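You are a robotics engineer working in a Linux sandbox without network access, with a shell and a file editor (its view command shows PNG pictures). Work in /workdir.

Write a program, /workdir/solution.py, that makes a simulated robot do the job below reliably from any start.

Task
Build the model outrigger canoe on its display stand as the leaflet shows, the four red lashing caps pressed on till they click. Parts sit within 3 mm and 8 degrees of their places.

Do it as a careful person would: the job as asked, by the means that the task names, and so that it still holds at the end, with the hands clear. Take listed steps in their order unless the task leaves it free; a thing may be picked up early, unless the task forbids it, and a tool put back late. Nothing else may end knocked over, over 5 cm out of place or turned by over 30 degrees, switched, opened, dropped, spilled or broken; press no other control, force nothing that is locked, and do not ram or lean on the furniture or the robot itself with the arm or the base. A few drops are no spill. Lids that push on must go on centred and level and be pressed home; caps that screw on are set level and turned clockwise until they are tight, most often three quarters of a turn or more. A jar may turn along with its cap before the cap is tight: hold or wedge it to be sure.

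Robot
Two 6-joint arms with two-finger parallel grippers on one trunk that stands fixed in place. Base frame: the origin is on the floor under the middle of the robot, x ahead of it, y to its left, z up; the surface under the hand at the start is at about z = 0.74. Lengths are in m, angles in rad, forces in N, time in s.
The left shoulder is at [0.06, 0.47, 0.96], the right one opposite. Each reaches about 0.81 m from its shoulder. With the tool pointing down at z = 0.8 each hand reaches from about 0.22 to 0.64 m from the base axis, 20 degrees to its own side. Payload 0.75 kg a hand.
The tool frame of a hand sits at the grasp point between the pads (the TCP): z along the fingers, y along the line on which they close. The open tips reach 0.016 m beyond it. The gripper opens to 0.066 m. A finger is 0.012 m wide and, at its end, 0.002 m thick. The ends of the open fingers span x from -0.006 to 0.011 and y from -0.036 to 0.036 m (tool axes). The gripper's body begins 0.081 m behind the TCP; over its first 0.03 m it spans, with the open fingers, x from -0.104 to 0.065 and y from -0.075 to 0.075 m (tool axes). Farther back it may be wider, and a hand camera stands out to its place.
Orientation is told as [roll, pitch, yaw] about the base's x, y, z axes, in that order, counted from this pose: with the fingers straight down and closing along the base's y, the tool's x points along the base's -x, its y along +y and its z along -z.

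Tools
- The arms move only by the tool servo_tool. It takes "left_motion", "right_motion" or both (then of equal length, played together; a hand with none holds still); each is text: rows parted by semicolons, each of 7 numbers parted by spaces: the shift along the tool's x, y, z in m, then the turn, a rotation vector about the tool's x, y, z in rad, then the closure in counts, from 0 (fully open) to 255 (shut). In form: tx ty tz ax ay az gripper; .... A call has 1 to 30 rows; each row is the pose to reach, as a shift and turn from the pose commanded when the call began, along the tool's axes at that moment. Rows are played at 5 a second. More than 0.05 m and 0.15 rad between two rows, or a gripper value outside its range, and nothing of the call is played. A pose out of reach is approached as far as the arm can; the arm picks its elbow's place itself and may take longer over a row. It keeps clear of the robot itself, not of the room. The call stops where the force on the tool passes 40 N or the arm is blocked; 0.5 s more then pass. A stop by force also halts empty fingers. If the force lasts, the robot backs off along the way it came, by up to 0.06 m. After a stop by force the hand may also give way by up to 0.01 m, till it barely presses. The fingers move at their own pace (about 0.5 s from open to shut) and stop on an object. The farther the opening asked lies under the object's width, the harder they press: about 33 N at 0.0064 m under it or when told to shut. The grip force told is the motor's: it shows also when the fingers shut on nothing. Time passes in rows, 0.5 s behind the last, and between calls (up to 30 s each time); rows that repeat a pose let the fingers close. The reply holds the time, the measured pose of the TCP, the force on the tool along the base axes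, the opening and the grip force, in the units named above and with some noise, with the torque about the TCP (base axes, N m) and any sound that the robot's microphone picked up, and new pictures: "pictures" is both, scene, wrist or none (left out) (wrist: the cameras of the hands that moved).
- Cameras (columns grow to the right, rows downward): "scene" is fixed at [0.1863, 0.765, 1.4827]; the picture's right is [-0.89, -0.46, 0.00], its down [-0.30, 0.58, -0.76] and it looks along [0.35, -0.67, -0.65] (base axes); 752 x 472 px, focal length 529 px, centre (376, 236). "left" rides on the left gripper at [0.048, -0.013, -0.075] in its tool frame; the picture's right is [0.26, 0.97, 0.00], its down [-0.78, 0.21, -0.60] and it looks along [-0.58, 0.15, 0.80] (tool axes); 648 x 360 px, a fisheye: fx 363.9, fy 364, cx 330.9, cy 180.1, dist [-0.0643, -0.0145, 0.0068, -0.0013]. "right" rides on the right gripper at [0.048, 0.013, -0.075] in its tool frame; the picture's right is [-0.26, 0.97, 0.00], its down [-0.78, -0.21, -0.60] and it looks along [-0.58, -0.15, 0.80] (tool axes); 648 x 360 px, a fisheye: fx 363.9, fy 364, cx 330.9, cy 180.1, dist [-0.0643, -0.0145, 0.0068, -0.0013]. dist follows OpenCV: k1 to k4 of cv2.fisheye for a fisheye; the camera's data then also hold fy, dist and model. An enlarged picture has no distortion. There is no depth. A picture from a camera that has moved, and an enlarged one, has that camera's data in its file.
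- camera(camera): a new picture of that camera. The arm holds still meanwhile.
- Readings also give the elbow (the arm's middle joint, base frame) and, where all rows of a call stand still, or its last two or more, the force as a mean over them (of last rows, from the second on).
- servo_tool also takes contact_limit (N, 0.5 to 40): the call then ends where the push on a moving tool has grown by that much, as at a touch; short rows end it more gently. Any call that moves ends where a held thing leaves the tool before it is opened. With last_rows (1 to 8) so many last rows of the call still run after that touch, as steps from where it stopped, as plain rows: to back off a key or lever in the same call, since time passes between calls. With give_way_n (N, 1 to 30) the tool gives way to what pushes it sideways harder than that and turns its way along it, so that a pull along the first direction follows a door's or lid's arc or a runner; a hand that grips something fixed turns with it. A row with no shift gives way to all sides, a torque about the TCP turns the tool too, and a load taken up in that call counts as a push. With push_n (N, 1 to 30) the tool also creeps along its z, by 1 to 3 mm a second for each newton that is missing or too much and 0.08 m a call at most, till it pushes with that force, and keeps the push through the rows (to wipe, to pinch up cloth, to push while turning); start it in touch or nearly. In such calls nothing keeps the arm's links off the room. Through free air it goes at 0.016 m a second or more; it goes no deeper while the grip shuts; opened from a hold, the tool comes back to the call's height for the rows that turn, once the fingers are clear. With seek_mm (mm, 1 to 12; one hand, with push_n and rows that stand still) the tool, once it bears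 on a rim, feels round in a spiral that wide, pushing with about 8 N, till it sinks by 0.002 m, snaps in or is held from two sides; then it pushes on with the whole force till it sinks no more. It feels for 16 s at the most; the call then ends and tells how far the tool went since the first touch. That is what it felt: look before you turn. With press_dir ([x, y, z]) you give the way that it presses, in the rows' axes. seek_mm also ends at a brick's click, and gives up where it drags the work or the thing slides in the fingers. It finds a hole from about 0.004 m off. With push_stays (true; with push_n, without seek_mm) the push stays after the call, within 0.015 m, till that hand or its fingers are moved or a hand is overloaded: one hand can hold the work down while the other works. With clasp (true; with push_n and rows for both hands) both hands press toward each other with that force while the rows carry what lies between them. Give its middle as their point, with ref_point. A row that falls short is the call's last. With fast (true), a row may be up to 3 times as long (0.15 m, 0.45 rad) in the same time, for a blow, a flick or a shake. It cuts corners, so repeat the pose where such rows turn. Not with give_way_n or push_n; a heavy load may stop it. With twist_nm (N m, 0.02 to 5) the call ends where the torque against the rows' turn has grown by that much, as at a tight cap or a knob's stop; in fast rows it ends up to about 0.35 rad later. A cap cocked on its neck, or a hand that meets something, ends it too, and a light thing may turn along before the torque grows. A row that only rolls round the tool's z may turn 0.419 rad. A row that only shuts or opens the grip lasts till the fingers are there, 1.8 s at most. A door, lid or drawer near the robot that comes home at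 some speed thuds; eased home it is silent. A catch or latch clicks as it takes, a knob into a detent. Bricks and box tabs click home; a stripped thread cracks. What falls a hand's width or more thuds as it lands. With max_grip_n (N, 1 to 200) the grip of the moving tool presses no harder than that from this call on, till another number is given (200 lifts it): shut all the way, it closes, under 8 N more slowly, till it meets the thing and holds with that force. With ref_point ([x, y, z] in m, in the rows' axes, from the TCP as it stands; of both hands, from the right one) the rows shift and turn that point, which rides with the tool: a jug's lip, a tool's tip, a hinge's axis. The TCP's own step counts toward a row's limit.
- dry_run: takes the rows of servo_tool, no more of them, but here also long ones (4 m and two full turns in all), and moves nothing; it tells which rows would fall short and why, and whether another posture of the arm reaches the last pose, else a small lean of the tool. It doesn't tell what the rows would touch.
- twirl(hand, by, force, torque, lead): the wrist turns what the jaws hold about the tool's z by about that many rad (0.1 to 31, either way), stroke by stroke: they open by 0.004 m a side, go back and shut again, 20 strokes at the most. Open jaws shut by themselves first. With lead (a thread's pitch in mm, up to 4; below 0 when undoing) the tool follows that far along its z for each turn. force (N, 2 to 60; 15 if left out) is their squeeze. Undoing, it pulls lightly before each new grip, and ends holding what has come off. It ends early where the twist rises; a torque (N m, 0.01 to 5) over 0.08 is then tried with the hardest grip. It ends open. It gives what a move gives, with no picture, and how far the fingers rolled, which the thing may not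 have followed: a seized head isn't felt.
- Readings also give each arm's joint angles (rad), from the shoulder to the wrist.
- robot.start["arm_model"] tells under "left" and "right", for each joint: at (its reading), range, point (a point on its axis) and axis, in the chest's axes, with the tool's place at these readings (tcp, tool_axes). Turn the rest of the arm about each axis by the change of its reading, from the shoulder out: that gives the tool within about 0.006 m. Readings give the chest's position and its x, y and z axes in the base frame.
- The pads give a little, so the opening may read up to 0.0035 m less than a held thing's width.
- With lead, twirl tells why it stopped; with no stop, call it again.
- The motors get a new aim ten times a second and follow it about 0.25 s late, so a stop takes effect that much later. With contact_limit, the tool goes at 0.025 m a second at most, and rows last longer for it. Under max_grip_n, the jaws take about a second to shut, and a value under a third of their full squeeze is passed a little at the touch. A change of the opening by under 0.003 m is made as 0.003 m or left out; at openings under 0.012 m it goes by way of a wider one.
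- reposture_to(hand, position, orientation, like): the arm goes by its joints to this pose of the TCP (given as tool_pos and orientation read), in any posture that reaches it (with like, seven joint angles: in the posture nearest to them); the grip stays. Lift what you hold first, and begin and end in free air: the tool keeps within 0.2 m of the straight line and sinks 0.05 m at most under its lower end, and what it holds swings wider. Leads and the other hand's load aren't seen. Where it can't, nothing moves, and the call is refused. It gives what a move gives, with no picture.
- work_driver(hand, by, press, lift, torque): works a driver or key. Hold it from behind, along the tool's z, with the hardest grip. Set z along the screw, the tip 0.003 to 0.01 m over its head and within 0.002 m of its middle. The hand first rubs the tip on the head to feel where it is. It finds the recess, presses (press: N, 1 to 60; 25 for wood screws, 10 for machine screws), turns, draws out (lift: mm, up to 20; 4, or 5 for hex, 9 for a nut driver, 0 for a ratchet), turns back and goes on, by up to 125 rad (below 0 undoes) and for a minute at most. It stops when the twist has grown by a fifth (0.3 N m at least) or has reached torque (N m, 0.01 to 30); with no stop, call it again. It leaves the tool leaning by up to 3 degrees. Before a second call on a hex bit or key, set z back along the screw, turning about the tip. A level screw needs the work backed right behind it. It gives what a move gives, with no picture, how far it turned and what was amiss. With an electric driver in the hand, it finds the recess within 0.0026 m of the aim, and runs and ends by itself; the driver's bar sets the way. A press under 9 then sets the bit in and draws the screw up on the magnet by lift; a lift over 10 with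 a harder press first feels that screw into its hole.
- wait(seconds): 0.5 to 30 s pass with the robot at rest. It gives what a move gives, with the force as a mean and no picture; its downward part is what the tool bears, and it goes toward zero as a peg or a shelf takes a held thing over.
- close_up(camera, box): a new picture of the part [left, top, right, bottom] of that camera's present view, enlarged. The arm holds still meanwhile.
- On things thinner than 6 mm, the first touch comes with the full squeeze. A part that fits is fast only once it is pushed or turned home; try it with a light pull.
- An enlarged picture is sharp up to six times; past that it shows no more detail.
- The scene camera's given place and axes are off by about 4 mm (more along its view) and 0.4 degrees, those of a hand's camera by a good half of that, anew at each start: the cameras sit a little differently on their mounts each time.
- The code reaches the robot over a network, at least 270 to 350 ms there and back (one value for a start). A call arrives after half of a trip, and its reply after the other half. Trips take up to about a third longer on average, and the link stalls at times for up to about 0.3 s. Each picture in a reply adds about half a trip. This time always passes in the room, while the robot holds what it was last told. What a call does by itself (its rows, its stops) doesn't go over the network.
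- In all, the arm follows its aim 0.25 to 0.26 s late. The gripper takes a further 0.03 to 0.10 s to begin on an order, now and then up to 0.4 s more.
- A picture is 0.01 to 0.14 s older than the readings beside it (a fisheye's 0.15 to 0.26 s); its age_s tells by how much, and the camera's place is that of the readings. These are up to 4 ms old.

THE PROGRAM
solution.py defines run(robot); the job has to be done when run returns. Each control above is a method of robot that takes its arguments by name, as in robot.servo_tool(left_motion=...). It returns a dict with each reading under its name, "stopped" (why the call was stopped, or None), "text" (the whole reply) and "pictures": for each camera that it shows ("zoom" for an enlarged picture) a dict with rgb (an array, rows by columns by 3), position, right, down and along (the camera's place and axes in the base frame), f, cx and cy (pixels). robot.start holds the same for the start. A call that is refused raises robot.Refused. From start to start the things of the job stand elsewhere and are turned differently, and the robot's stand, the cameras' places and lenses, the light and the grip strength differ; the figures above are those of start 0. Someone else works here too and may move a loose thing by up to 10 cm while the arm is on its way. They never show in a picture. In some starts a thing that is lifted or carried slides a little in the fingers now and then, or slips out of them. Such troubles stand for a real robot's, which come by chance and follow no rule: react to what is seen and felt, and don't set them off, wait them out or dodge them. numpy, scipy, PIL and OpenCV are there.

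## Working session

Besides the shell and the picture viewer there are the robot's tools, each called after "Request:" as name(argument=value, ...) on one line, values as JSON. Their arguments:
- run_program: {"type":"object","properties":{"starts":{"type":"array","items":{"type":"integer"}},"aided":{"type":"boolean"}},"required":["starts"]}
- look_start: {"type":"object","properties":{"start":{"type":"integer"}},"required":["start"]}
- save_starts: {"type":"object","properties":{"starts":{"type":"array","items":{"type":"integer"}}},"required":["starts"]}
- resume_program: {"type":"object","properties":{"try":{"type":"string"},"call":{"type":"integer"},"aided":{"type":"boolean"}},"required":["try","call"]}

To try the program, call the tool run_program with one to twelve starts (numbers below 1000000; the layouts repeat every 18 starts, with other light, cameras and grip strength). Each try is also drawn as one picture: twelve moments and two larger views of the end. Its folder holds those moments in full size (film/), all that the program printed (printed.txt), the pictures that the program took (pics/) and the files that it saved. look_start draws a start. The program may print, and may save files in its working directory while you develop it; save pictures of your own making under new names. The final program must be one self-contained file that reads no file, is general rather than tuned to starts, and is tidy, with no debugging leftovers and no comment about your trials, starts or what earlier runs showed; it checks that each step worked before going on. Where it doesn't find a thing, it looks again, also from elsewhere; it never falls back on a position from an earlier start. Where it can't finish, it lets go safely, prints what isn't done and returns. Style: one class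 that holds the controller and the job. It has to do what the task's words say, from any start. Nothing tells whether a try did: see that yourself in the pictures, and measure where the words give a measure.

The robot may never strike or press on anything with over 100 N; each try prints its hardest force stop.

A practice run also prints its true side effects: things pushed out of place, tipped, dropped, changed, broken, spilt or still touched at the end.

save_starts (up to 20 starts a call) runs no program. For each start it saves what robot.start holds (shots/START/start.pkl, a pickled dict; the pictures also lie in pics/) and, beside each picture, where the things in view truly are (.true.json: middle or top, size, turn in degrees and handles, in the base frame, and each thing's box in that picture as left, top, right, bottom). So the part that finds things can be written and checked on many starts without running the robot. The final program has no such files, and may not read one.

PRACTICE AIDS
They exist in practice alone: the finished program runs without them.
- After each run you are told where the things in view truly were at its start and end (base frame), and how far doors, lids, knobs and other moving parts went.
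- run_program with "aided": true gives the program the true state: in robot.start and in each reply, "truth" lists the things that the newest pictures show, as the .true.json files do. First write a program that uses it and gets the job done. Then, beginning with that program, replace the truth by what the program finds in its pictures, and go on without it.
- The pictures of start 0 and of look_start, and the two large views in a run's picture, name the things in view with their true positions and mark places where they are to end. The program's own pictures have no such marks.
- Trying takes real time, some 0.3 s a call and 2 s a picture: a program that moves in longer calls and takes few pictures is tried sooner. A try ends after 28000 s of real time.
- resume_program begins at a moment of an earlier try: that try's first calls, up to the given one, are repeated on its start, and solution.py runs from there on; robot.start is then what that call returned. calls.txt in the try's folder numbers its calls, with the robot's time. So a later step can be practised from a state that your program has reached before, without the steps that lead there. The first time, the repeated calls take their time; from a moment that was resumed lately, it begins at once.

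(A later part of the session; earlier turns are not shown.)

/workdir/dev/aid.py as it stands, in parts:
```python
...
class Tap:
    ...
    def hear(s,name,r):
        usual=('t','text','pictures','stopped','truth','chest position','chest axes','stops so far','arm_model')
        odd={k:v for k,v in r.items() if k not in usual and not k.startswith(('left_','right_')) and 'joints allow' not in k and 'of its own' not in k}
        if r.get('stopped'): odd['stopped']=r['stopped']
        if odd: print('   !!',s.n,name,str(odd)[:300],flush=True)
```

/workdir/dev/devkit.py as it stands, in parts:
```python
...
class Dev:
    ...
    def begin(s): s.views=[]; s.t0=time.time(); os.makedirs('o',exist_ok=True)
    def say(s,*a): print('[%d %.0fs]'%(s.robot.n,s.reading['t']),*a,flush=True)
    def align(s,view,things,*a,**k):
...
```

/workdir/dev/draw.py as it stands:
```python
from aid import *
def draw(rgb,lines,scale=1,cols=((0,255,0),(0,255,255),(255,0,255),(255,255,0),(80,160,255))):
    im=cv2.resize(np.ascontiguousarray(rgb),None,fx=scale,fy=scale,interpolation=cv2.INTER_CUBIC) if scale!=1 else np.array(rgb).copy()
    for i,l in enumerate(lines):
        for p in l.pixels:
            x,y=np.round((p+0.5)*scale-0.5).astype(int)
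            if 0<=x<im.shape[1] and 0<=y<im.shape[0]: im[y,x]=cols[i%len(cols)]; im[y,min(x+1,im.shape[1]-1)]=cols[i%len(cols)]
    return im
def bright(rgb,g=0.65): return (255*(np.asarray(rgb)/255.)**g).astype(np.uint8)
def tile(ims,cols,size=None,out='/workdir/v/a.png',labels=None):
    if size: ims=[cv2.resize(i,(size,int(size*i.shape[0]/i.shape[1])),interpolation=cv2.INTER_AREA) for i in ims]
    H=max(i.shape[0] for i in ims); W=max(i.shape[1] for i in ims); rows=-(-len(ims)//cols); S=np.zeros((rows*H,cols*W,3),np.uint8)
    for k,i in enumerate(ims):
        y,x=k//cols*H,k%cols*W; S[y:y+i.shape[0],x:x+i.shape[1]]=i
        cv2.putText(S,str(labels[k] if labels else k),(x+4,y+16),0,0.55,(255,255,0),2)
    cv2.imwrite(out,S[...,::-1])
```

Request:
run_program(starts=[5,11,13,15,1,16])

```text
start 5: the program ran to its end; ended at 187 s after 92 calls; force stops 0; side effects: none; picture: runs/035_start5/film.png
truly, at the start (base frame, m): canoe display stand middle [0.664, 0.179, 0.758], turned -5.0 degrees; canoe hull middle [0.369, 0.139, 0.769], turned -93.0 degrees; outrigger float middle [0.446, 0.17, 0.769], turned -92.0 degrees; outrigger boom middle [0.66, -0.055, 0.749], turned 72.0 degrees; outrigger boom middle [0.606, -0.234, 0.749], turned -98.0 degrees; canoe seat middle [0.558, -0.146, 0.751], turned 114.0 degrees; canoe seat middle [0.402, -0.169, 0.751], turned 63.0 degrees; canoe seat middle [0.517, -0.368, 0.751], turned -121.0 degrees; bamboo platform middle [0.598, -0.302, 0.756], turned 1.0 degrees; tiki figure middle [0.479, 0.386, 0.764], turned -34.0 degrees; little drum middle [0.346, 0.466, 0.755], turned 163.0 degrees; carved prow middle [0.671, 0.48, 0.746], turned -141.0 degrees; tall stern post middle [0.51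, 0.512, 0.791], turned -90.0 degrees; paddle middle [0.435, 0.5, 0.799], turned -90.0 degrees; paddle middle [0.435, 0.42, 0.799], turned -90.0 degrees; large beige sail middle [0.61, 0.493, 0.873], turned -90.0 degrees
truly, at the end (base frame, m): canoe display stand middle [0.664, 0.179, 0.758], turned -5.0 degrees; canoe hull middle [0.369, 0.139, 0.769], turned -93.0 degrees; outrigger float middle [0.446, 0.17, 0.769], turned -92.0 degrees; outrigger boom middle [0.66, -0.055, 0.749], turned 72.0 degrees; outrigger boom middle [0.606, -0.234, 0.749], turned -98.0 degrees; canoe seat middle [0.558, -0.146, 0.751], turned 114.0 degrees; canoe seat middle [0.402, -0.169, 0.751], turned 63.0 degrees; canoe seat middle [0.517, -0.368, 0.751], turned -121.0 degrees; bamboo platform middle [0.598, -0.302, 0.756], turned 1.0 degrees; tiki figure middle [0.479, 0.386, 0.764], turned -34.0 degrees; little drum middle [0.346, 0.466, 0.755], turned 163.0 degrees; carved prow middle [0.671, 0.48, 0.746], turned -141.0 degrees; tall stern post middle [0.51, 0.512, 0.791], turned -90.0 degrees; paddle middle [0.435, 0.5, 0.799], turned -90.0 degrees; paddle middle [0.435, 0.42, 0.799], turned -90.0 degrees; large beige sail middle [0.61, 0.493, 0.873], turned -90.0 degrees
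 stern [0.81  0.836 1.   ]
[24 33s] confirm stern 0.76 True 6 [505. 516. 792.]
[24 33s]   try paddle [0.618 0.972 1.   ]
[25 33s] confirm paddle 0.79 True 0 [430. 424. 799.]
[25 33s]   try paddle [0.586 0.955 1.   ]
[26 33s] confirm paddle 0.65 True 1 [430. 504. 799.]
[28 44s] known [0.686 0.743 0.695 0.72  0.806]
[28 44s]   try drum [0.907 0.81  1.   ]
[29 44s] confirm drum 0.81 True 0 [343. 469. 755.]
[32 53s] known [0.675 0.731 0.656 0.728 0.755]
[32 53s]   try boom [0.803 0.962 0.984]
[33 53s] confirm boom 0.79 True 1 [ 601. -237.  749.]
[33 53s]   try seat [0.802 0.875 1.   ]
[34 53s] confirm seat 0.78 True 7 [ 553. -149.  751.]
[34 53s]   try seat [0.711 0.877 0.766]
[35 53s] confirm seat 0.74 True 3 [ 511. -374.  751.]
[35 53s]   try cap [0.773 0.946 1.   ]
[36 53s] confirm cap 0.81 True 51 [ 454. -292.  748.]
[36 53s]   try cap [0.782 0.932 1.   ]
[37 53s] confirm cap 0.8 True 33 [ 417. -317.  748.]
[39 61s] known [0.711 0.712 0.798 0.698 0.824]
[39 61s]   try platform [0.816 0.931 0.844]
[40 61s] confirm platform 0.79 True 24 [ 596. -304.  750.]
[42 66s] known [0.721 0.712 0.738 0.766 0.755]
[42 66s]   try cap [0.745 0.975 1.   ]
[43 66s] confirm cap 0.8 True 43 [ 696. -357.  748.]
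[45 71s] known [0.762   nan 0.676 0.702   nan]
[49 77s] cal [0.638 0.789 0.765] [0.785 0.721]
[52 83s] cal [0.647 0.763 0.768] [0.744 0.689]
[55 88s] cal [0.689 0.659 0.757] [0.454 0.698]
[59 100s] cal [0.68  0.777 0.8  ] [0.727 0.784]
[62 105s] cal [0.739 0.818 0.721] [0.714 0.841]
[65 110s] cal [0.75  0.771 0.779] [0.691 0.493]
[67 120s] search [ 307. -581.  748.]
[68 120s] known []
[70 128s] search [307. 581. 748.]
[71 128s] known [0.827   nan]
[72 134s] search [688. 559. 748.]
[73 134s] known [0.822 0.732]
[75 144s] search [ 576. -581.  748.]
[76 144s] known []
[78 154s] search [688. 338. 748.]
[79 154s] known [0.812 0.767]
[81 161s] search [ 329. -409.  748.]
[82 161s] known [0.746 0.794 0.732 0.678 0.731]
[84 167s] search [310. 416. 748.]
[85 167s] known [0.834 0.676 0.678 0.811 0.672]
[86 172s] search [551.   9. 748.]
[87 172s] known [0.801 0.807 0.723 0.578   nan]
[88 178s] search [557. 575. 748.]
[89 178s] known [0.85  0.811 0.776]
[91 187s] search [ 701. -347.  748.]
[92 187s] known [0.845 0.782 0.745]
MISSING ['rail', 'prow'] (np.float64(0.32991232465429254), 0.68, np.float64(-0.3879056750760164), np.float64(0.5645881902040234)) 197.93187499046326 40.535173728 {'reposture_to': 1.3999404907226562, 'servo_tool': 81.1807188987732, 'close_up': 63.94046139717102}

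start 11: the program ran to its end; ended at 189 s after 93 calls; force stops 0; side effects: none; picture: runs/035_start11/film.png
truly, at the start (base frame, m): canoe display stand middle [0.544, -0.003, 0.758], turned 73.0 degrees; canoe hull middle [0.316, 0.079, 0.769], turned -87.0 degrees; outrigger float middle [0.386, 0.05, 0.769], turned -90.0 degrees; outrigger boom middle [0.577, -0.206, 0.749], turned -90.0 degrees; outrigger boom middle [0.352, -0.484, 0.749], turned -9.0 degrees; canoe seat middle [0.398, -0.225, 0.751], turned -1.0 degrees; canoe seat middle [0.36, -0.353, 0.751], turned -107.0 degrees; canoe seat middle [0.416, -0.319, 0.751], turned -167.0 degrees; bamboo platform middle [0.564, -0.373, 0.756], turned 1.0 degrees; tiki figure middle [0.583, 0.205, 0.764], turned -90.0 degrees; little drum middle [0.441, 0.214, 0.755], turned -82.0 degrees; carved prow middle [0.401, 0.548, 0.746], turned -113.0 degrees; tall stern post middle [0.46, 0.462, 0.791], turned -90.0 degrees; paddle middle [0.385, 0.45, 0.799], turned -90.0 degrees; paddle middle [0.385, 0.37, 0.799], turned -90.0 degrees; large beige sail middle [0.56, 0.443, 0.873], turned -90.0 degrees
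truly, at the end (base frame, m): canoe display stand middle [0.544, -0.003, 0.758], turned 73.0 degrees; canoe hull middle [0.316, 0.079, 0.769], turned -87.0 degrees; outrigger float middle [0.386, 0.05, 0.769], turned -90.0 degrees; outrigger boom middle [0.577, -0.206, 0.749], turned -90.0 degrees; outrigger boom middle [0.352, -0.484, 0.749], turned -9.0 degrees; canoe seat middle [0.398, -0.225, 0.751], turned -1.0 degrees; canoe seat middle [0.36, -0.353, 0.751], turned -107.0 degrees; canoe seat middle [0.416, -0.319, 0.751], turned -167.0 degrees; bamboo platform middle [0.564, -0.373, 0.756], turned 1.0 degrees; tiki figure middle [0.583, 0.205, 0.764], turned -90.0 degrees; little drum middle [0.441, 0.214, 0.755], turned -82.0 degrees; carved prow middle [0.401, 0.548, 0.746], turned -113.0 degrees; tall stern post middle [0.46, 0.462, 0.791], turned -90.0 degrees; paddle middle [0.385, 0.45, 0.799], turned -90.0 degrees; paddle middle [0.385, 0.37, 0.799], turned -90.0 degrees; large beige sail middle [0.56, 0.443, 0.873], turned -90.0 degrees
46.]
[30 52s] known [0.695 0.755 0.764   nan 0.667]
[30 52s]   try boom [0.832 0.967 1.   ]
[31 52s] confirm boom 0.8 True 1 [ 577. -218.  749.]
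[31 52s]   try seat [0.71  0.792 1.   ]
[32 52s] confirm seat 0.72 True 6 [ 413. -329.  751.]
[34 58s] known [0.692 0.752 0.781   nan 0.82 ]
[34 58s]   try platform [0.752 0.957 1.   ]
[35 58s] confirm platform 0.83 True 33 [ 568. -380.  750.]
[35 58s]   try rail [0.547 0.91  0.781]
[36 58s] confirm rail 0.68 True 56 [ 539. -350.  741.]
[36 58s]   try seat [0.64  0.958 0.703]
[37 58s] confirm seat 0.76 True 1 [ 363. -358.  751.]
[37 58s]   try cap [0.782 0.98  1.   ]
[38 58s] confirm cap 0.83 True 18 [ 496. -292.  748.]
[40 66s] known [0.83  0.771 0.695 0.764 0.686]
[40 66s]   try cap [0.98  0.977 1.   ]
[41 66s] confirm cap nan True 0 [ 404. -464.  748.]
[41 66s]   try cap [0.916 0.976 1.   ]
[42 66s] confirm cap 0.86 True 3 [ 457. -487.  748.]
[44 71s] known [0.76  0.751 0.67  0.637 0.593]
[44 71s]   try boom [0.901 0.977 1.   ]
[45 71s] confirm boom 0.82 True 0 [ 350. -491.  749.]
[45 71s]   try cap [0.927 0.98  1.   ]
[46 71s] confirm cap 0.85 True 3 [ 299. -390.  748.]
[46 71s]   try cap [0.815 0.969 1.   ]
[47 71s] confirm cap 0.84 True 27 [ 403. -463.  748.]
[51 80s] cal [0.63  0.774 0.75 ] [0.769 0.688]
[54 87s] cal [0.646 0.805 0.747] [0.778 0.732]
[57 93s] cal [0.716 0.69  0.728] [0.469 0.709]
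[61 103s] cal [0.686 0.777 0.759] [0.706 0.772]
[64 109s] cal [0.651 0.693 0.739] [0.748 0.72 ]
[67 115s] cal [0.707 0.726 0.8  ] [0.754 0.463]
[69 125s] search [307. 581. 748.]
[70 125s] known [0.793]
[71 130s] search [669. 556. 748.]
[72 130s] known []
[74 140s] search [ 298. -578.  748.]
[75 140s] known [0.832 0.745]
[76 144s] search [ 669. -575.  748.]
[77 144s] known []
[79 153s] search [304. 403. 748.]
[80 153s] known [0.669 0.798   nan 0.624 0.705]
[81 159s] search [516. 566. 748.]
[82 159s] known [0.824 0.801 0.722 0.668]
[82 159s]   weak prow [0.623 0.468 1.   ]
[84 168s] search [ 669. -316.  748.]
[85 168s] known [0.811 0.817 0.698]
[87 177s] search [669. 306. 748.]
[88 177s] known [0.796 0.799 0.778]
[90 185s] search [ 494. -566.  748.]
[91 185s] known [0.536 0.783 0.81 ]
[92 189s] search [ 276. -381.  748.]
[93 189s] known [0.781   nan 0.697 0.756 0.619]
MISSING ['drum'] (np.float64(0.2950631009919165), 0.68, np.float64(-0.5660531460351326), np.float64(0.5846449951666117)) 194.22236704826355 35.715810234 {'reposture_to': 1.4990501403808594, 'servo_tool': 82.3970136642456, 'close_up': 66.66085386276245}

start 13: the program ran to its end; ended at 154 s after 82 calls; force stops 0; side effects: none; picture: runs/035_start13/film.png
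truly, at the start (base frame, m): canoe display stand middle [0.646, 0.104, 0.758], turned 177.0 degrees; canoe hull middle [0.321, 0.063, 0.769], turned -90.0 degrees; outrigger float middle [0.41, 0.065, 0.769], turned -78.0 degrees; outrigger boom middle [0.405, -0.198, 0.749], turned -96.0 degrees; outrigger boom middle [0.54, -0.099, 0.749], turned -28.0 degrees; canoe seat middle [0.542, -0.202, 0.751], turned -73.0 degrees; canoe seat middle [0.348, -0.292, 0.751], turned 18.0 degrees; canoe seat middle [0.633, -0.417, 0.751], turned -95.0 degrees; bamboo platform middle [0.538, -0.277, 0.749], turned -9.0 degrees; tiki figure middle [0.501, 0.231, 0.764], turned 87.0 degrees; little drum middle [0.266, 0.076, 0.755], turned -19.0 degrees; carved prow middle [0.323, 0.529, 0.746], turned -163.0 degrees; tall stern post middle [0.46, 0.462, 0.791], turned -90.0 degrees; paddle middle [0.385, 0.45, 0.799], turned -90.0 degrees; paddle middle [0.385, 0.37, 0.799], turned -90.0 degrees; large beige sail middle [0.56, 0.443, 0.873], turned -90.0 degrees
truly, at the end (base frame, m): canoe display stand middle [0.646, 0.104, 0.758], turned 177.0 degrees; canoe hull middle [0.321, 0.063, 0.769], turned -90.0 degrees; outrigger float middle [0.41, 0.065, 0.769], turned -78.0 degrees; outrigger boom middle [0.405, -0.198, 0.749], turned -96.0 degrees; outrigger boom middle [0.54, -0.099, 0.749], turned -28.0 degrees; canoe seat middle [0.542, -0.202, 0.751], turned -73.0 degrees; canoe seat middle [0.348, -0.292, 0.751], turned 18.0 degrees; canoe seat middle [0.633, -0.417, 0.751], turned -95.0 degrees; bamboo platform middle [0.538, -0.277, 0.749], turned -9.0 degrees; tiki figure middle [0.501, 0.231, 0.764], turned 87.0 degrees; little drum middle [0.266, 0.076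, 0.755], turned -19.0 degrees; carved prow middle [0.323, 0.529, 0.746], turned -163.0 degrees; tall stern post middle [0.46, 0.462, 0.791], turned -90.0 degrees; paddle middle [0.385, 0.45, 0.799], turned -90.0 degrees; paddle middle [0.385, 0.37, 0.799], turned -90.0 degrees; large beige sail middle [0.56, 0.443, 0.873], turned -90.0 degrees
0.796 0.861 1.   ]
[28 46s] confirm small_sail 0.79 True 8 [564. 330. 846.]
[28 46s]   try prow [0.727 0.763 1.   ]
[29 46s] confirm prow 0.72 True 2 [326. 533. 746.]
[32 56s] known [0.69  0.764 0.716 0.758]
[32 56s]   try platform [0.675 0.874 0.844]
[33 56s] confirm platform 0.77 True 1 [ 546. -281.  749.]
[33 56s]   try boom [0.813 0.981 1.   ]
[34 56s] confirm boom 0.82 True 2 [ 547. -102.  749.]
[34 56s]   try boom [0.798 0.963 1.   ]
[35 56s] confirm boom 0.81 True 0 [ 412. -203.  749.]
[35 56s]   try drum [0.882 0.739 1.   ]
[36 56s] confirm drum 0.79 True 0 [271.  71. 755.]
[36 56s]   try seat [0.876 0.527 1.   ]
[37 56s] confirm seat 0.79 True 0 [ 355. -298.  751.]
[39 65s] known [0.539 0.664 0.838 0.763 0.841]
[39 65s]   try rail [0.759 0.966 0.984]
[40 65s] confirm rail 0.66 True 29 [ 546. -346.  742.]
[40 65s]   try seat [0.728 0.963 1.   ]
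[41 65s] confirm seat 0.77 True 46 [ 551. -204.  751.]
[41 65s]   try seat [0.769 0.804 1.   ]
[42 65s] confirm seat 0.77 True 6 [ 643. -419.  751.]
[42 65s]   try cap [0.861 0.949 1.   ]
[43 65s] confirm cap 0.83 True 42 [ 555. -415.  748.]
[45 72s] known [0.705 0.752 0.682 0.799 0.727]
[45 72s]   try cap [0.925 0.979 1.   ]
[46 72s] confirm cap nan True 2 [ 395. -472.  748.]
[48 77s] known [0.743   nan 0.697 0.754 0.679]
[48 77s]   try cap [0.936 0.982 1.   ]
[49 77s] confirm cap 0.83 True 43 [ 299. -360.  748.]
[49 77s]   try cap [0.72  0.972 1.   ]
[50 77s] confirm cap 0.84 True 19 [ 394. -471.  748.]
[54 86s] cal [0.699 0.783 0.757] [0.784 0.711]
[57 91s] cal [0.716 0.803 0.75 ] [0.816 0.722]
[60 100s] cal [0.699 0.696 0.768] [0.475 0.707]
[64 110s] cal [0.619 0.772 0.717] [0.697 0.775]
[67 116s] cal [0.664 0.784 0.737] [0.705 0.801]
[70 123s] cal [0.73  0.646 0.712] [0.711 0.548]
[72 135s] search [679. 547. 748.]
[73 135s] known [0.775]
[75 144s] search [ 307. -581.  748.]
[76 144s] known [nan]
[78 150s] search [319. 450. 748.]
[79 150s] known [0.668 0.801 0.709]
[79 150s]   try paddle_rack [0.863 0.629 1.   ]
[80 150s] confirm paddle_rack 0.75 True 6 [391. 410. 751.]
[80 150s]   try paddle [0.635 0.897 1.   ]
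[81 150s] confirm paddle 0.69 True 2 [390. 370. 801.]
[81 150s]   try paddle [0.586 0.925 0.891]
[82 150s] confirm paddle 0.7 True 2 [390. 450. 801.]
MISSING [] (np.float64(0.25703356493711416), 0.68, np.float64(-0.4803315589386402), np.float64(0.5582486211407846)) 173.68606877326965 33.526193373 {'reposture_to': 1.465467929840088, 'servo_tool': 57.604793310165405, 'close_up': 71.59644341468811}

start 15: the program ran to its end; ended at 182 s after 91 calls; force stops 0; side effects: none; picture: runs/035_start15/film.png
truly, at the start (base frame, m): canoe display stand middle [0.511, -0.008, 0.758], turned -91.0 degrees; canoe hull middle [0.303, -0.005, 0.769], turned 98.0 degrees; outrigger float middle [0.386, 0.0, 0.769], turned -90.0 degrees; outrigger boom middle [0.51, -0.221, 0.749], turned -88.0 degrees; outrigger boom middle [0.384, -0.52, 0.749], turned -92.0 degrees; canoe seat middle [0.653, -0.223, 0.751], turned 81.0 degrees; canoe seat middle [0.315, -0.338, 0.751], turned 176.0 degrees; canoe seat middle [0.309, -0.272, 0.751], turned 40.0 degrees; bamboo platform middle [0.579, -0.491, 0.749], turned -127.0 degrees; tiki figure middle [0.397, 0.438, 0.764], turned 91.0 degrees; little drum middle [0.676, 0.353, 0.755], turned 53.0 degrees; carved prow middle [0.655, 0.081, 0.746], turned -145.0 degrees; tall stern post middle [0.46, 0.412, 0.791], turned -90.0 degrees; paddle middle [0.385, 0.4, 0.799], turned -90.0 degrees; paddle middle [0.385, 0.32, 0.799], turned -90.0 degrees; large beige sail middle [0.56, 0.393, 0.873], turned -90.0 degrees
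truly, at the end (base frame, m): canoe display stand middle [0.511, -0.008, 0.758], turned -91.0 degrees; canoe hull middle [0.303, -0.005, 0.769], turned 98.0 degrees; outrigger float middle [0.386, 0.0, 0.769], turned -90.0 degrees; outrigger boom middle [0.51, -0.221, 0.749], turned -88.0 degrees; outrigger boom middle [0.384, -0.52, 0.749], turned -92.0 degrees; canoe seat middle [0.653, -0.223, 0.751], turned 81.0 degrees; canoe seat middle [0.315, -0.338, 0.751], turned 176.0 degrees; canoe seat middle [0.309, -0.272, 0.751], turned 40.0 degrees; bamboo platform middle [0.579, -0.491, 0.749], turned -127.0 degrees; tiki figure middle [0.397, 0.438, 0.764], turned 91.0 degrees; little drum middle [0.676, 0.353, 0.755], turned 53.0 degrees; carved prow middle [0.655, 0.081, 0.746], turned -145.0 degrees; tall stern post middle [0.46, 0.412, 0.791], turned -90.0 degrees; paddle middle [0.385, 0.4, 0.799], turned -90.0 degrees; paddle middle [0.385, 0.32, 0.799], turned -90.0 degrees; large beige sail middle [0.56, 0.393, 0.873], turned -90.0 degrees
 known [0.687 0.772 0.761 0.689]
[32 56s]   try boom [0.749 0.965 1.   ]
[33 56s] confirm boom 0.77 True 2 [ 511. -226.  749.]
[33 56s]   try seat [0.856 0.868 1.   ]
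[34 56s] confirm seat 0.68 False 305 [ 668. -237.  739.]
[34 56s]   try seat [0.769 0.668 1.   ]
[35 56s] confirm seat 0.77 True 7 [ 308. -277.  751.]
[35 56s]   try cap [0.779 0.966 1.   ]
[36 56s] confirm cap 0.81 True 44 [ 387. -322.  748.]
[36 56s]   try cap [0.788 0.908 1.   ]
[37 56s] confirm cap 0.8 True 46 [ 402. -366.  748.]
[39 64s] known [0.73  0.737 0.802 0.571 0.73 ]
[39 64s]   try rail [0.734 0.889 1.   ]
[40 64s] confirm rail 0.69 True 18 [ 536. -403.  742.]
[40 64s]   try seat [0.805 0.91  1.   ]
[41 64s] confirm seat 0.79 True 3 [ 655. -231.  751.]
[41 64s]   try seat [0.521 0.748 1.   ]
[42 64s] confirm seat 0.39 True 1 [ 674. -234.  751.]
[42 64s]   try cap [0.713 0.936 0.891]
[43 64s] confirm cap 0.8 True 40 [ 638. -314.  748.]
[45 72s] known [0.802 0.748   nan 0.765 0.763]
[45 72s]   try platform [0.872 0.982 0.969]
[46 72s] confirm platform 0.84 True 9 [ 578. -500.  750.]
[48 78s] known [0.731 0.756 0.737 0.669 0.692]
[48 78s]   try boom [0.819 0.973 0.891]
[49 78s] confirm boom 0.81 True 1 [ 383. -527.  750.]
[49 78s]   try seat [0.849 0.921 1.   ]
[50 78s] confirm seat 0.66 False 133 [ 318. -342.  742.]
[50 78s]   try cap [0.91 0.98 1.  ]
[51 78s] confirm cap 0.85 True 5 [ 287. -405.  748.]
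[55 88s] cal [0.716 0.746 0.729] [0.785 0.709]
[58 94s] cal [0.663 0.779 0.738] [0.843 0.747]
[61 99s] cal [0.754 0.785 0.803] [0.394 0.725]
[65 110s] cal [0.669 0.728 0.756] [0.715 0.756]
[68 116s] cal [0.724 0.722 0.673] [0.748 0.584]
[71 122s] cal [0.717 0.791 0.741] [0.764 0.481]
[73 132s] search [307. 581. 748.]
[74 132s] known []
[76 139s] search [ 301. -581.  748.]
[77 139s] known [0.766]
[79 148s] search [669. 575. 748.]
[80 148s] known []
[82 158s] search [ 676. -575.  748.]
[83 158s] known [0.854]
[85 170s] search [691. 338. 748.]
[86 170s] known [0.779 0.764]
[86 170s]   try drum [0.848 0.656 1.   ]
[87 170s] confirm drum 0.79 True 1 [678. 348. 755.]
[89 180s] search [ 319. -391.  748.]
[90 180s] known [  nan 0.771 0.762 0.683 0.734]
[90 180s]   try seat [0.832 0.957 1.   ]
[91 180s] confirm seat 0.7 True 1 [ 315. -344.  751.]
MISSING [] (np.float64(0.26300035772339436), 0.68, np.float64(-0.5905191568152297), np.float64(0.45642431083727786)) 193.84802722930908 37.532381724 {'reposture_to': 1.1791915893554688, 'servo_tool': 71.93127632141113, 'close_up': 74.0395348072052}

start 1: the program ran to its end; ended at 196 s after 96 calls; force stops 0; side effects: none; picture: runs/035_start1/film.png
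truly, at the start (base frame, m): canoe display stand middle [0.642, 0.091, 0.758], turned -95.0 degrees; canoe hull middle [0.408, 0.067, 0.769], turned -93.0 degrees; outrigger float middle [0.484, 0.117, 0.769], turned -95.0 degrees; outrigger boom middle [0.711, -0.241, 0.749], turned -73.0 degrees; outrigger boom middle [0.448, -0.477, 0.749], turned 56.0 degrees; canoe seat middle [0.527, -0.167, 0.751], turned -110.0 degrees; canoe seat middle [0.441, -0.214, 0.751], turned -1.0 degrees; canoe seat middle [0.424, -0.309, 0.751], turned -173.0 degrees; bamboo platform middle [0.662, -0.444, 0.749], turned 148.0 degrees; tiki figure middle [0.604, 0.391, 0.764], turned 85.0 degrees; little drum middle [0.403, 0.512, 0.755], turned 40.0 degrees; carved prow middle [0.563, 0.315, 0.763], turned -90.0 degrees; tall stern post middle [0.56, 0.462, 0.791], turned -90.0 degrees; paddle middle [0.485, 0.45, 0.799], turned -90.0 degrees; paddle middle [0.485, 0.37, 0.799], turned -90.0 degrees; large beige sail middle [0.66, 0.443, 0.873], turned -90.0 degrees
truly, at the end (base frame, m): canoe display stand middle [0.642, 0.091, 0.758], turned -95.0 degrees; canoe hull middle [0.408, 0.067, 0.769], turned -93.0 degrees; outrigger float middle [0.484, 0.117, 0.769], turned -95.0 degrees; outrigger boom middle [0.711, -0.241, 0.749], turned -73.0 degrees; outrigger boom middle [0.448, -0.477, 0.749], turned 56.0 degrees; canoe seat middle [0.527, -0.167, 0.751], turned -110.0 degrees; canoe seat middle [0.441, -0.214, 0.751], turned -1.0 degrees; canoe seat middle [0.424, -0.309, 0.751], turned -173.0 degrees; bamboo platform middle [0.662, -0.444, 0.749], turned 148.0 degrees; tiki figure middle [0.604, 0.391, 0.764], turned 85.0 degrees; little drum middle [0.403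, 0.512, 0.755], turned 40.0 degrees; carved prow middle [0.563, 0.315, 0.763], turned -90.0 degrees; tall stern post middle [0.56, 0.462, 0.791], turned -90.0 degrees; paddle middle [0.485, 0.45, 0.799], turned -90.0 degrees; paddle middle [0.485, 0.37, 0.799], turned -90.0 degrees; large beige sail middle [0.66, 0.443, 0.873], turned -90.0 degrees
[30 52s] confirm boom 0.79 True 5 [ 718. -243.  749.]
[30 52s]   try seat [0.903 0.873 1.   ]
[31 52s] confirm seat 0.82 True 0 [ 532. -168.  751.]
[31 52s]   try seat [0.759 0.691 1.   ]
[32 52s] confirm seat 0.76 True 7 [ 429. -312.  751.]
[32 52s]   try cap [0.812 0.897 1.   ]
[33 52s] confirm cap 0.78 False 81 [ 469. -360.  739.]
[35 59s] known [0.629 0.716 0.783 0.659 0.775]
[35 59s]   try platform [0.93  0.98  0.969]
[36 59s] confirm platform 0.82 True 3 [ 668. -444.  750.]
[36 59s]   try seat [0.922 0.922 1.   ]
[37 59s] confirm seat 0.79 False 121 [ 447. -213.  748.]
[37 59s]   try cap [0.8  0.98 1.  ]
[38 59s] confirm cap 0.84 True 14 [ 494. -253.  748.]
[38 59s]   try cap [0.768 0.979 1.   ]
[39 59s] confirm cap 0.85 True 26 [ 462. -352.  748.]
[39 59s]   try cap [0.776 0.924 1.   ]
[40 59s] confirm cap 0.84 True 21 [ 515. -319.  748.]
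[42 67s] known [0.785   nan 0.782 0.752 0.7  ]
[42 67s]   try boom [0.929 0.95  1.   ]
[43 67s] confirm boom 0.83 True 12 [ 452. -477.  750.]
[43 67s]   try rail [0.77  0.92  0.953]
[44 67s] confirm rail 0.63 True 42 [ 644. -344.  742.]
[46 73s] known [0.782 0.768 0.756 0.708   nan]
[46 73s]   try cap [0.806 0.931 1.   ]
[47 73s] confirm cap 0.79 True 56 [ 641. -305.  748.]
[51 81s] cal [0.663 0.77  0.774] [0.772 0.71 ]
[54 87s] cal [0.639 0.763 0.759] [0.83  0.743]
[57 92s] cal [0.73  0.68  0.776] [0.472 0.74 ]
[61 104s] cal [0.697 0.772 0.798] [0.735 0.783]
[64 109s] cal [0.73  0.754 0.723] [0.735 0.752]
[67 116s] cal [0.667 0.78  0.761] [0.768 0.561]
[69 125s] search [307. 581. 748.]
[70 125s] known [0.814]
[72 132s] search [ 307. -581.  748.]
[73 132s] known [0.822 0.837]
[75 140s] search [601. 591. 748.]
[76 140s] known [0.792 0.679]
[78 148s] search [ 319. -397.  748.]
[79 148s] known [0.766 0.807   nan 0.777]
[81 155s] search [316. 397. 748.]
[82 155s] known [0.771 0.81    nan 0.639   nan]
[84 163s] search [ 666. -300.  748.]
[85 163s] known [0.818 0.815 0.679 0.744]
[87 172s] search [660. 319. 748.]
[88 172s] known [0.589 0.75  0.795 0.845 0.796]
[90 181s] search [ 669. -575.  748.]
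[91 181s] known [0.851]
[92 186s] search [ 598. -128.  748.]
[93 186s] known [0.737 0.763 0.783 0.816]
[95 195s] search [501. 141. 748.]
[96 195s] known [0.737 0.808 0.771]
MISSING ['prow', 'seat'] (np.float64(0.38355148708918946), 0.68, np.float64(-0.524765939512325), np.float64(0.5253680057621878)) 205.0168662071228 41.059882344 {'reposture_to': 1.432631254196167, 'servo_tool': 86.4500560760498, 'close_up': 66.83825063705444}

start 16: the program ran to its end; ended at 125 s after 67 calls; force stops 0; side effects: none; picture: runs/035_start16/film.png
truly, at the start (base frame, m): canoe display stand middle [0.514, -0.078, 0.758], turned -92.0 degrees; canoe hull middle [0.294, -0.11, 0.769], turned -91.0 degrees; outrigger float middle [0.36, -0.031, 0.769], turned -88.0 degrees; outrigger boom middle [0.427, -0.369, 0.749], turned 90.0 degrees; outrigger boom middle [0.523, -0.596, 0.749], turned 102.0 degrees; canoe seat middle [0.35, -0.469, 0.751], turned -93.0 degrees; canoe seat middle [0.565, -0.326, 0.751], turned -77.0 degrees; canoe seat middle [0.361, -0.26, 0.751], turned -18.0 degrees; bamboo platform middle [0.562, -0.502, 0.756], turned 1.0 degrees; tiki figure middle [0.302, 0.176, 0.764], turned 142.0 degrees; little drum middle [0.498, 0.346, 0.755], turned 58.0 degrees; carved prow middle [0.671, -0.157, 0.746], turned 87.0 degrees; tall stern post middle [0.46, 0.312, 0.791], turned -90.0 degrees; paddle middle [0.385, 0.3, 0.799], turned -90.0 degrees; paddle middle [0.385, 0.22, 0.799], turned -90.0 degrees; large beige sail middle [0.56, 0.293, 0.873], turned -90.0 degrees
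truly, at the end (base frame, m): canoe display stand middle [0.514, -0.078, 0.758], turned -92.0 degrees; canoe hull middle [0.294, -0.11, 0.769], turned -91.0 degrees; outrigger float middle [0.36, -0.031, 0.769], turned -88.0 degrees; outrigger boom middle [0.427, -0.369, 0.749], turned 90.0 degrees; outrigger boom middle [0.523, -0.596, 0.749], turned 102.0 degrees; canoe seat middle [0.35, -0.469, 0.751], turned -93.0 degrees; canoe seat middle [0.565, -0.326, 0.751], turned -77.0 degrees; canoe seat middle [0.361, -0.26, 0.751], turned -18.0 degrees; bamboo platform middle [0.562, -0.502, 0.756], turned 1.0 degrees; tiki figure middle [0.302, 0.176, 0.764], turned 142.0 degrees; little drum middle [0.498, 0.346, 0.755], turned 58.0 degrees; carved prow middle [0.671, -0.157, 0.746], turned 87.0 degrees; tall stern post middle [0.46, 0.312, 0.791], turned -90.0 degrees; paddle middle [0.385, 0.3, 0.799], turned -90.0 degrees; paddle middle [0.385, 0.22, 0.799], turned -90.0 degrees; large beige sail middle [0.56, 0.293, 0.873], turned -90.0 degrees
4 0.825 1.   ]
[16 29s] confirm post_rack 0.73 True 2 [463. 255. 749.]
[16 29s]   try sail_rack [0.762 0.7   1.   ]
[17 29s] confirm sail_rack 0.74 True 4 [565. 281. 749.]
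[17 29s]   try small_sail [0.8  0.71 1.  ]
[18 29s] confirm small_sail 0.75 True 6 [563. 178. 846.]
[18 29s]   try stern [0.697 0.803 1.   ]
[19 29s] confirm stern 0.73 True 1 [462. 315. 789.]
[19 29s]   try drum [0.836 0.6   1.   ]
[20 29s] confirm drum 0.81 True 0 [500. 349. 755.]
[22 39s] known [0.801 0.716 0.804 0.705 0.615]
[22 39s]   try seat [0.642 0.818 0.766]
[23 39s] confirm seat 0.53 True 2 [352. 593. 751.]
[25 44s] known [0.732 0.715 0.73  0.744 0.789]
[25 44s]   try large_sail [0.826 0.659 0.828]
[26 44s] confirm large_sail 0.78 True 3 [564. 288. 874.]
[29 54s] known [0.752 0.78    nan 0.585]
[29 54s]   try stand [0.674 0.922 0.938]
[30 54s] confirm stand 0.77 True 2 [527. -78. 757.]
[30 54s]   try boom [0.829 0.939 0.75 ]
[31 54s] confirm boom 0.79 True 7 [ 442. -374.  749.]
[31 54s]   try seat [0.563 0.813 1.   ]
[32 54s] confirm seat 0.72 True 6 [ 375. -265.  751.]
[32 54s]   try cap [0.674 0.953 1.   ]
[33 54s] confirm cap 0.77 True 27 [ 668. -293.  748.]
[33 54s]   try cap [0.704 0.86  1.   ]
[34 54s] confirm cap 0.75 True 21 [ 385. -325.  748.]
[36 62s] known [0.723 0.733 0.762 0.781 0.742]
[36 62s]   try seat [0.731 0.969 1.   ]
[37 62s] confirm seat 0.78 True 5 [ 570. -332.  751.]
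[37 62s]   try cap [0.872 0.978 1.   ]
[38 62s] confirm cap 0.83 True 9 [ 453. -267.  748.]
[40 68s] known [0.734   nan 0.633   nan 0.751]
[40 68s]   try platform [0.886 0.981 1.   ]
[41 68s] confirm platform 0.8 True 40 [ 564. -505.  750.]
[41 68s]   try boom [0.847 0.94  1.   ]
[42 68s] confirm boom 0.82 True 17 [ 524. -599.  749.]
[44 74s] known [0.762 0.706 0.781 0.645 0.655]
[44 74s]   try seat [0.75  0.941 1.   ]
[45 74s] confirm seat 0.72 True 8 [ 357. -468.  750.]
[45 74s]   try cap [0.844 0.98  1.   ]
[46 74s] confirm cap 0.85 True 12 [ 341. -432.  748.]
[50 84s] cal [0.655 0.762 0.769] [0.776 0.668]
[53 89s] cal [0.668 0.687 0.775] [0.599 0.71 ]
[56 95s] cal [0.687 0.732 0.751] [0.467 0.697]
[60 106s] cal [0.714 0.764 0.754] [0.732 0.781]
[63 112s] cal [0.681 0.714 0.694] [0.684 0.84 ]
[66 118s] cal [0.726 0.719 0.748] [0.715 0.49 ]
MISSING ['rail'] (np.float64(0.27356022945363956), 0.68, np.float64(-0.6172966162292668), np.float64(0.36326386589870857)) 145.33331179618835 29.5672853 {'reposture_to': 1.693657636642456, 'servo_tool': 46.57684779167175, 'close_up': 59.2357439994812}
```

```bash
cd /workdir; sed -i "s|def say(s,\*a): print('\[%d %.0fs\]'%(s.robot.n,s.reading\['t'\]),\*a,flush=True)|def say(s,*a): print('[%d %.0fs]'%(s.robot.n,s.reading['t']),*a,file=open('log.txt','a'))|" dev/devkit.py; sed -i "s|str(odd)\[:300\],flush=True)|str(odd)[:300],file=open('log.txt','a'))|" dev/aid.py; grep -h "drum" runs/035_start11/printed.txt | head -5; grep -h "prow" runs/035_start1/printed.txt runs/035_start5/printed.txt | head; cd dev; python - <<'E'
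from draw import *
fs=['035_start5/o/w0073','035_start5/o/w0079','035_start11/o/w0093','035_start11/o/w0080','035_start1/o/w0088','035_start1/o/0037','035_start15/o/0050','035_start5/o/0036']
tile([cv2.imread('/workdir/runs/'+f+'.jpg')[...,::-1] for f in fs],4,400)
E
```

```text
MISSING ['drum'] (np.float64(0.2950631009919165), 0.68, np.float64(-0.5660531460351326), np.float64(0.5846449951666117)) 194.22236704826355 35.715810234 {'reposture_to': 1.4990501403808594, 'servo_tool': 82.3970136642456, 'close_up': 66.66085386276245}
MISSING ['prow', 'seat'] (np.float64(0.38355148708918946), 0.68, np.float64(-0.524765939512325), np.float64(0.5253680057621878)) 205.0168662071228 41.059882344 {'reposture_to': 1.432631254196167, 'servo_tool': 86.4500560760498, 'close_up': 66.83825063705444}
MISSING ['rail', 'prow'] (np.float64(0.32991232465429254), 0.68, np.float64(-0.3879056750760164), np.float64(0.5645881902040234)) 197.93187499046326 40.535173728 {'reposture_to': 1.3999404907226562, 'servo_tool': 81.1807188987732, 'close_up': 63.94046139717102}
```

View /workdir/v/a.png

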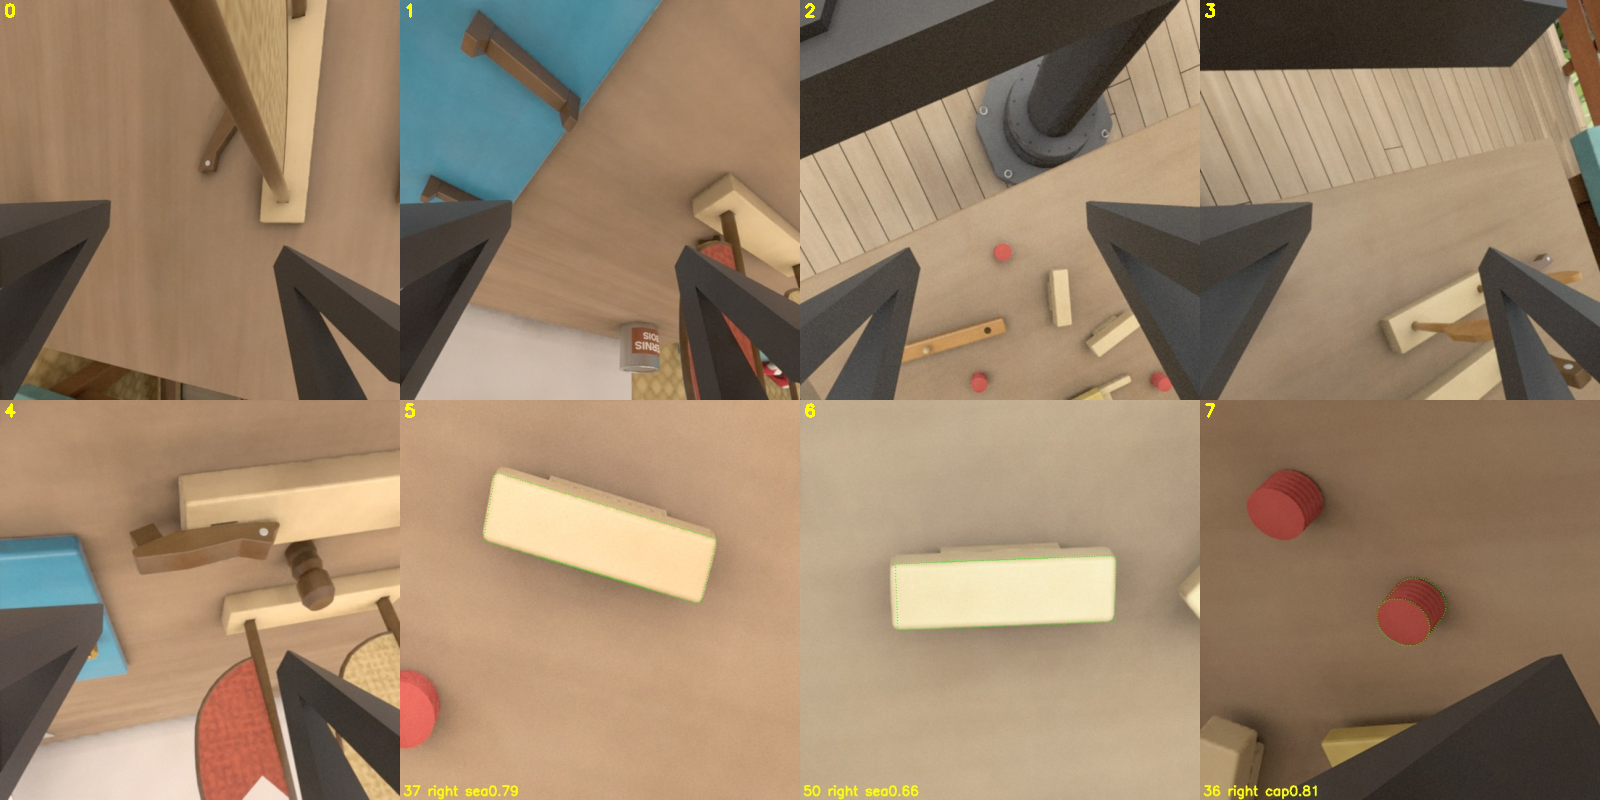

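```bash
cd /workdir/dev; ls ../runs/035_start11/o | grep w | head -5 | tr '\n' ' '; python - <<'E'
from draw import *
import glob
fs=sorted(glob.glob('/workdir/runs/035_start11/o/w*'))[:4]
tile([cv2.imread(f)[...,::-1] for f in fs],4,400)
E
```

```text
w0006.jpg w0013.jpg w0019.jpg w0024.jpg w0030.jpg 
```

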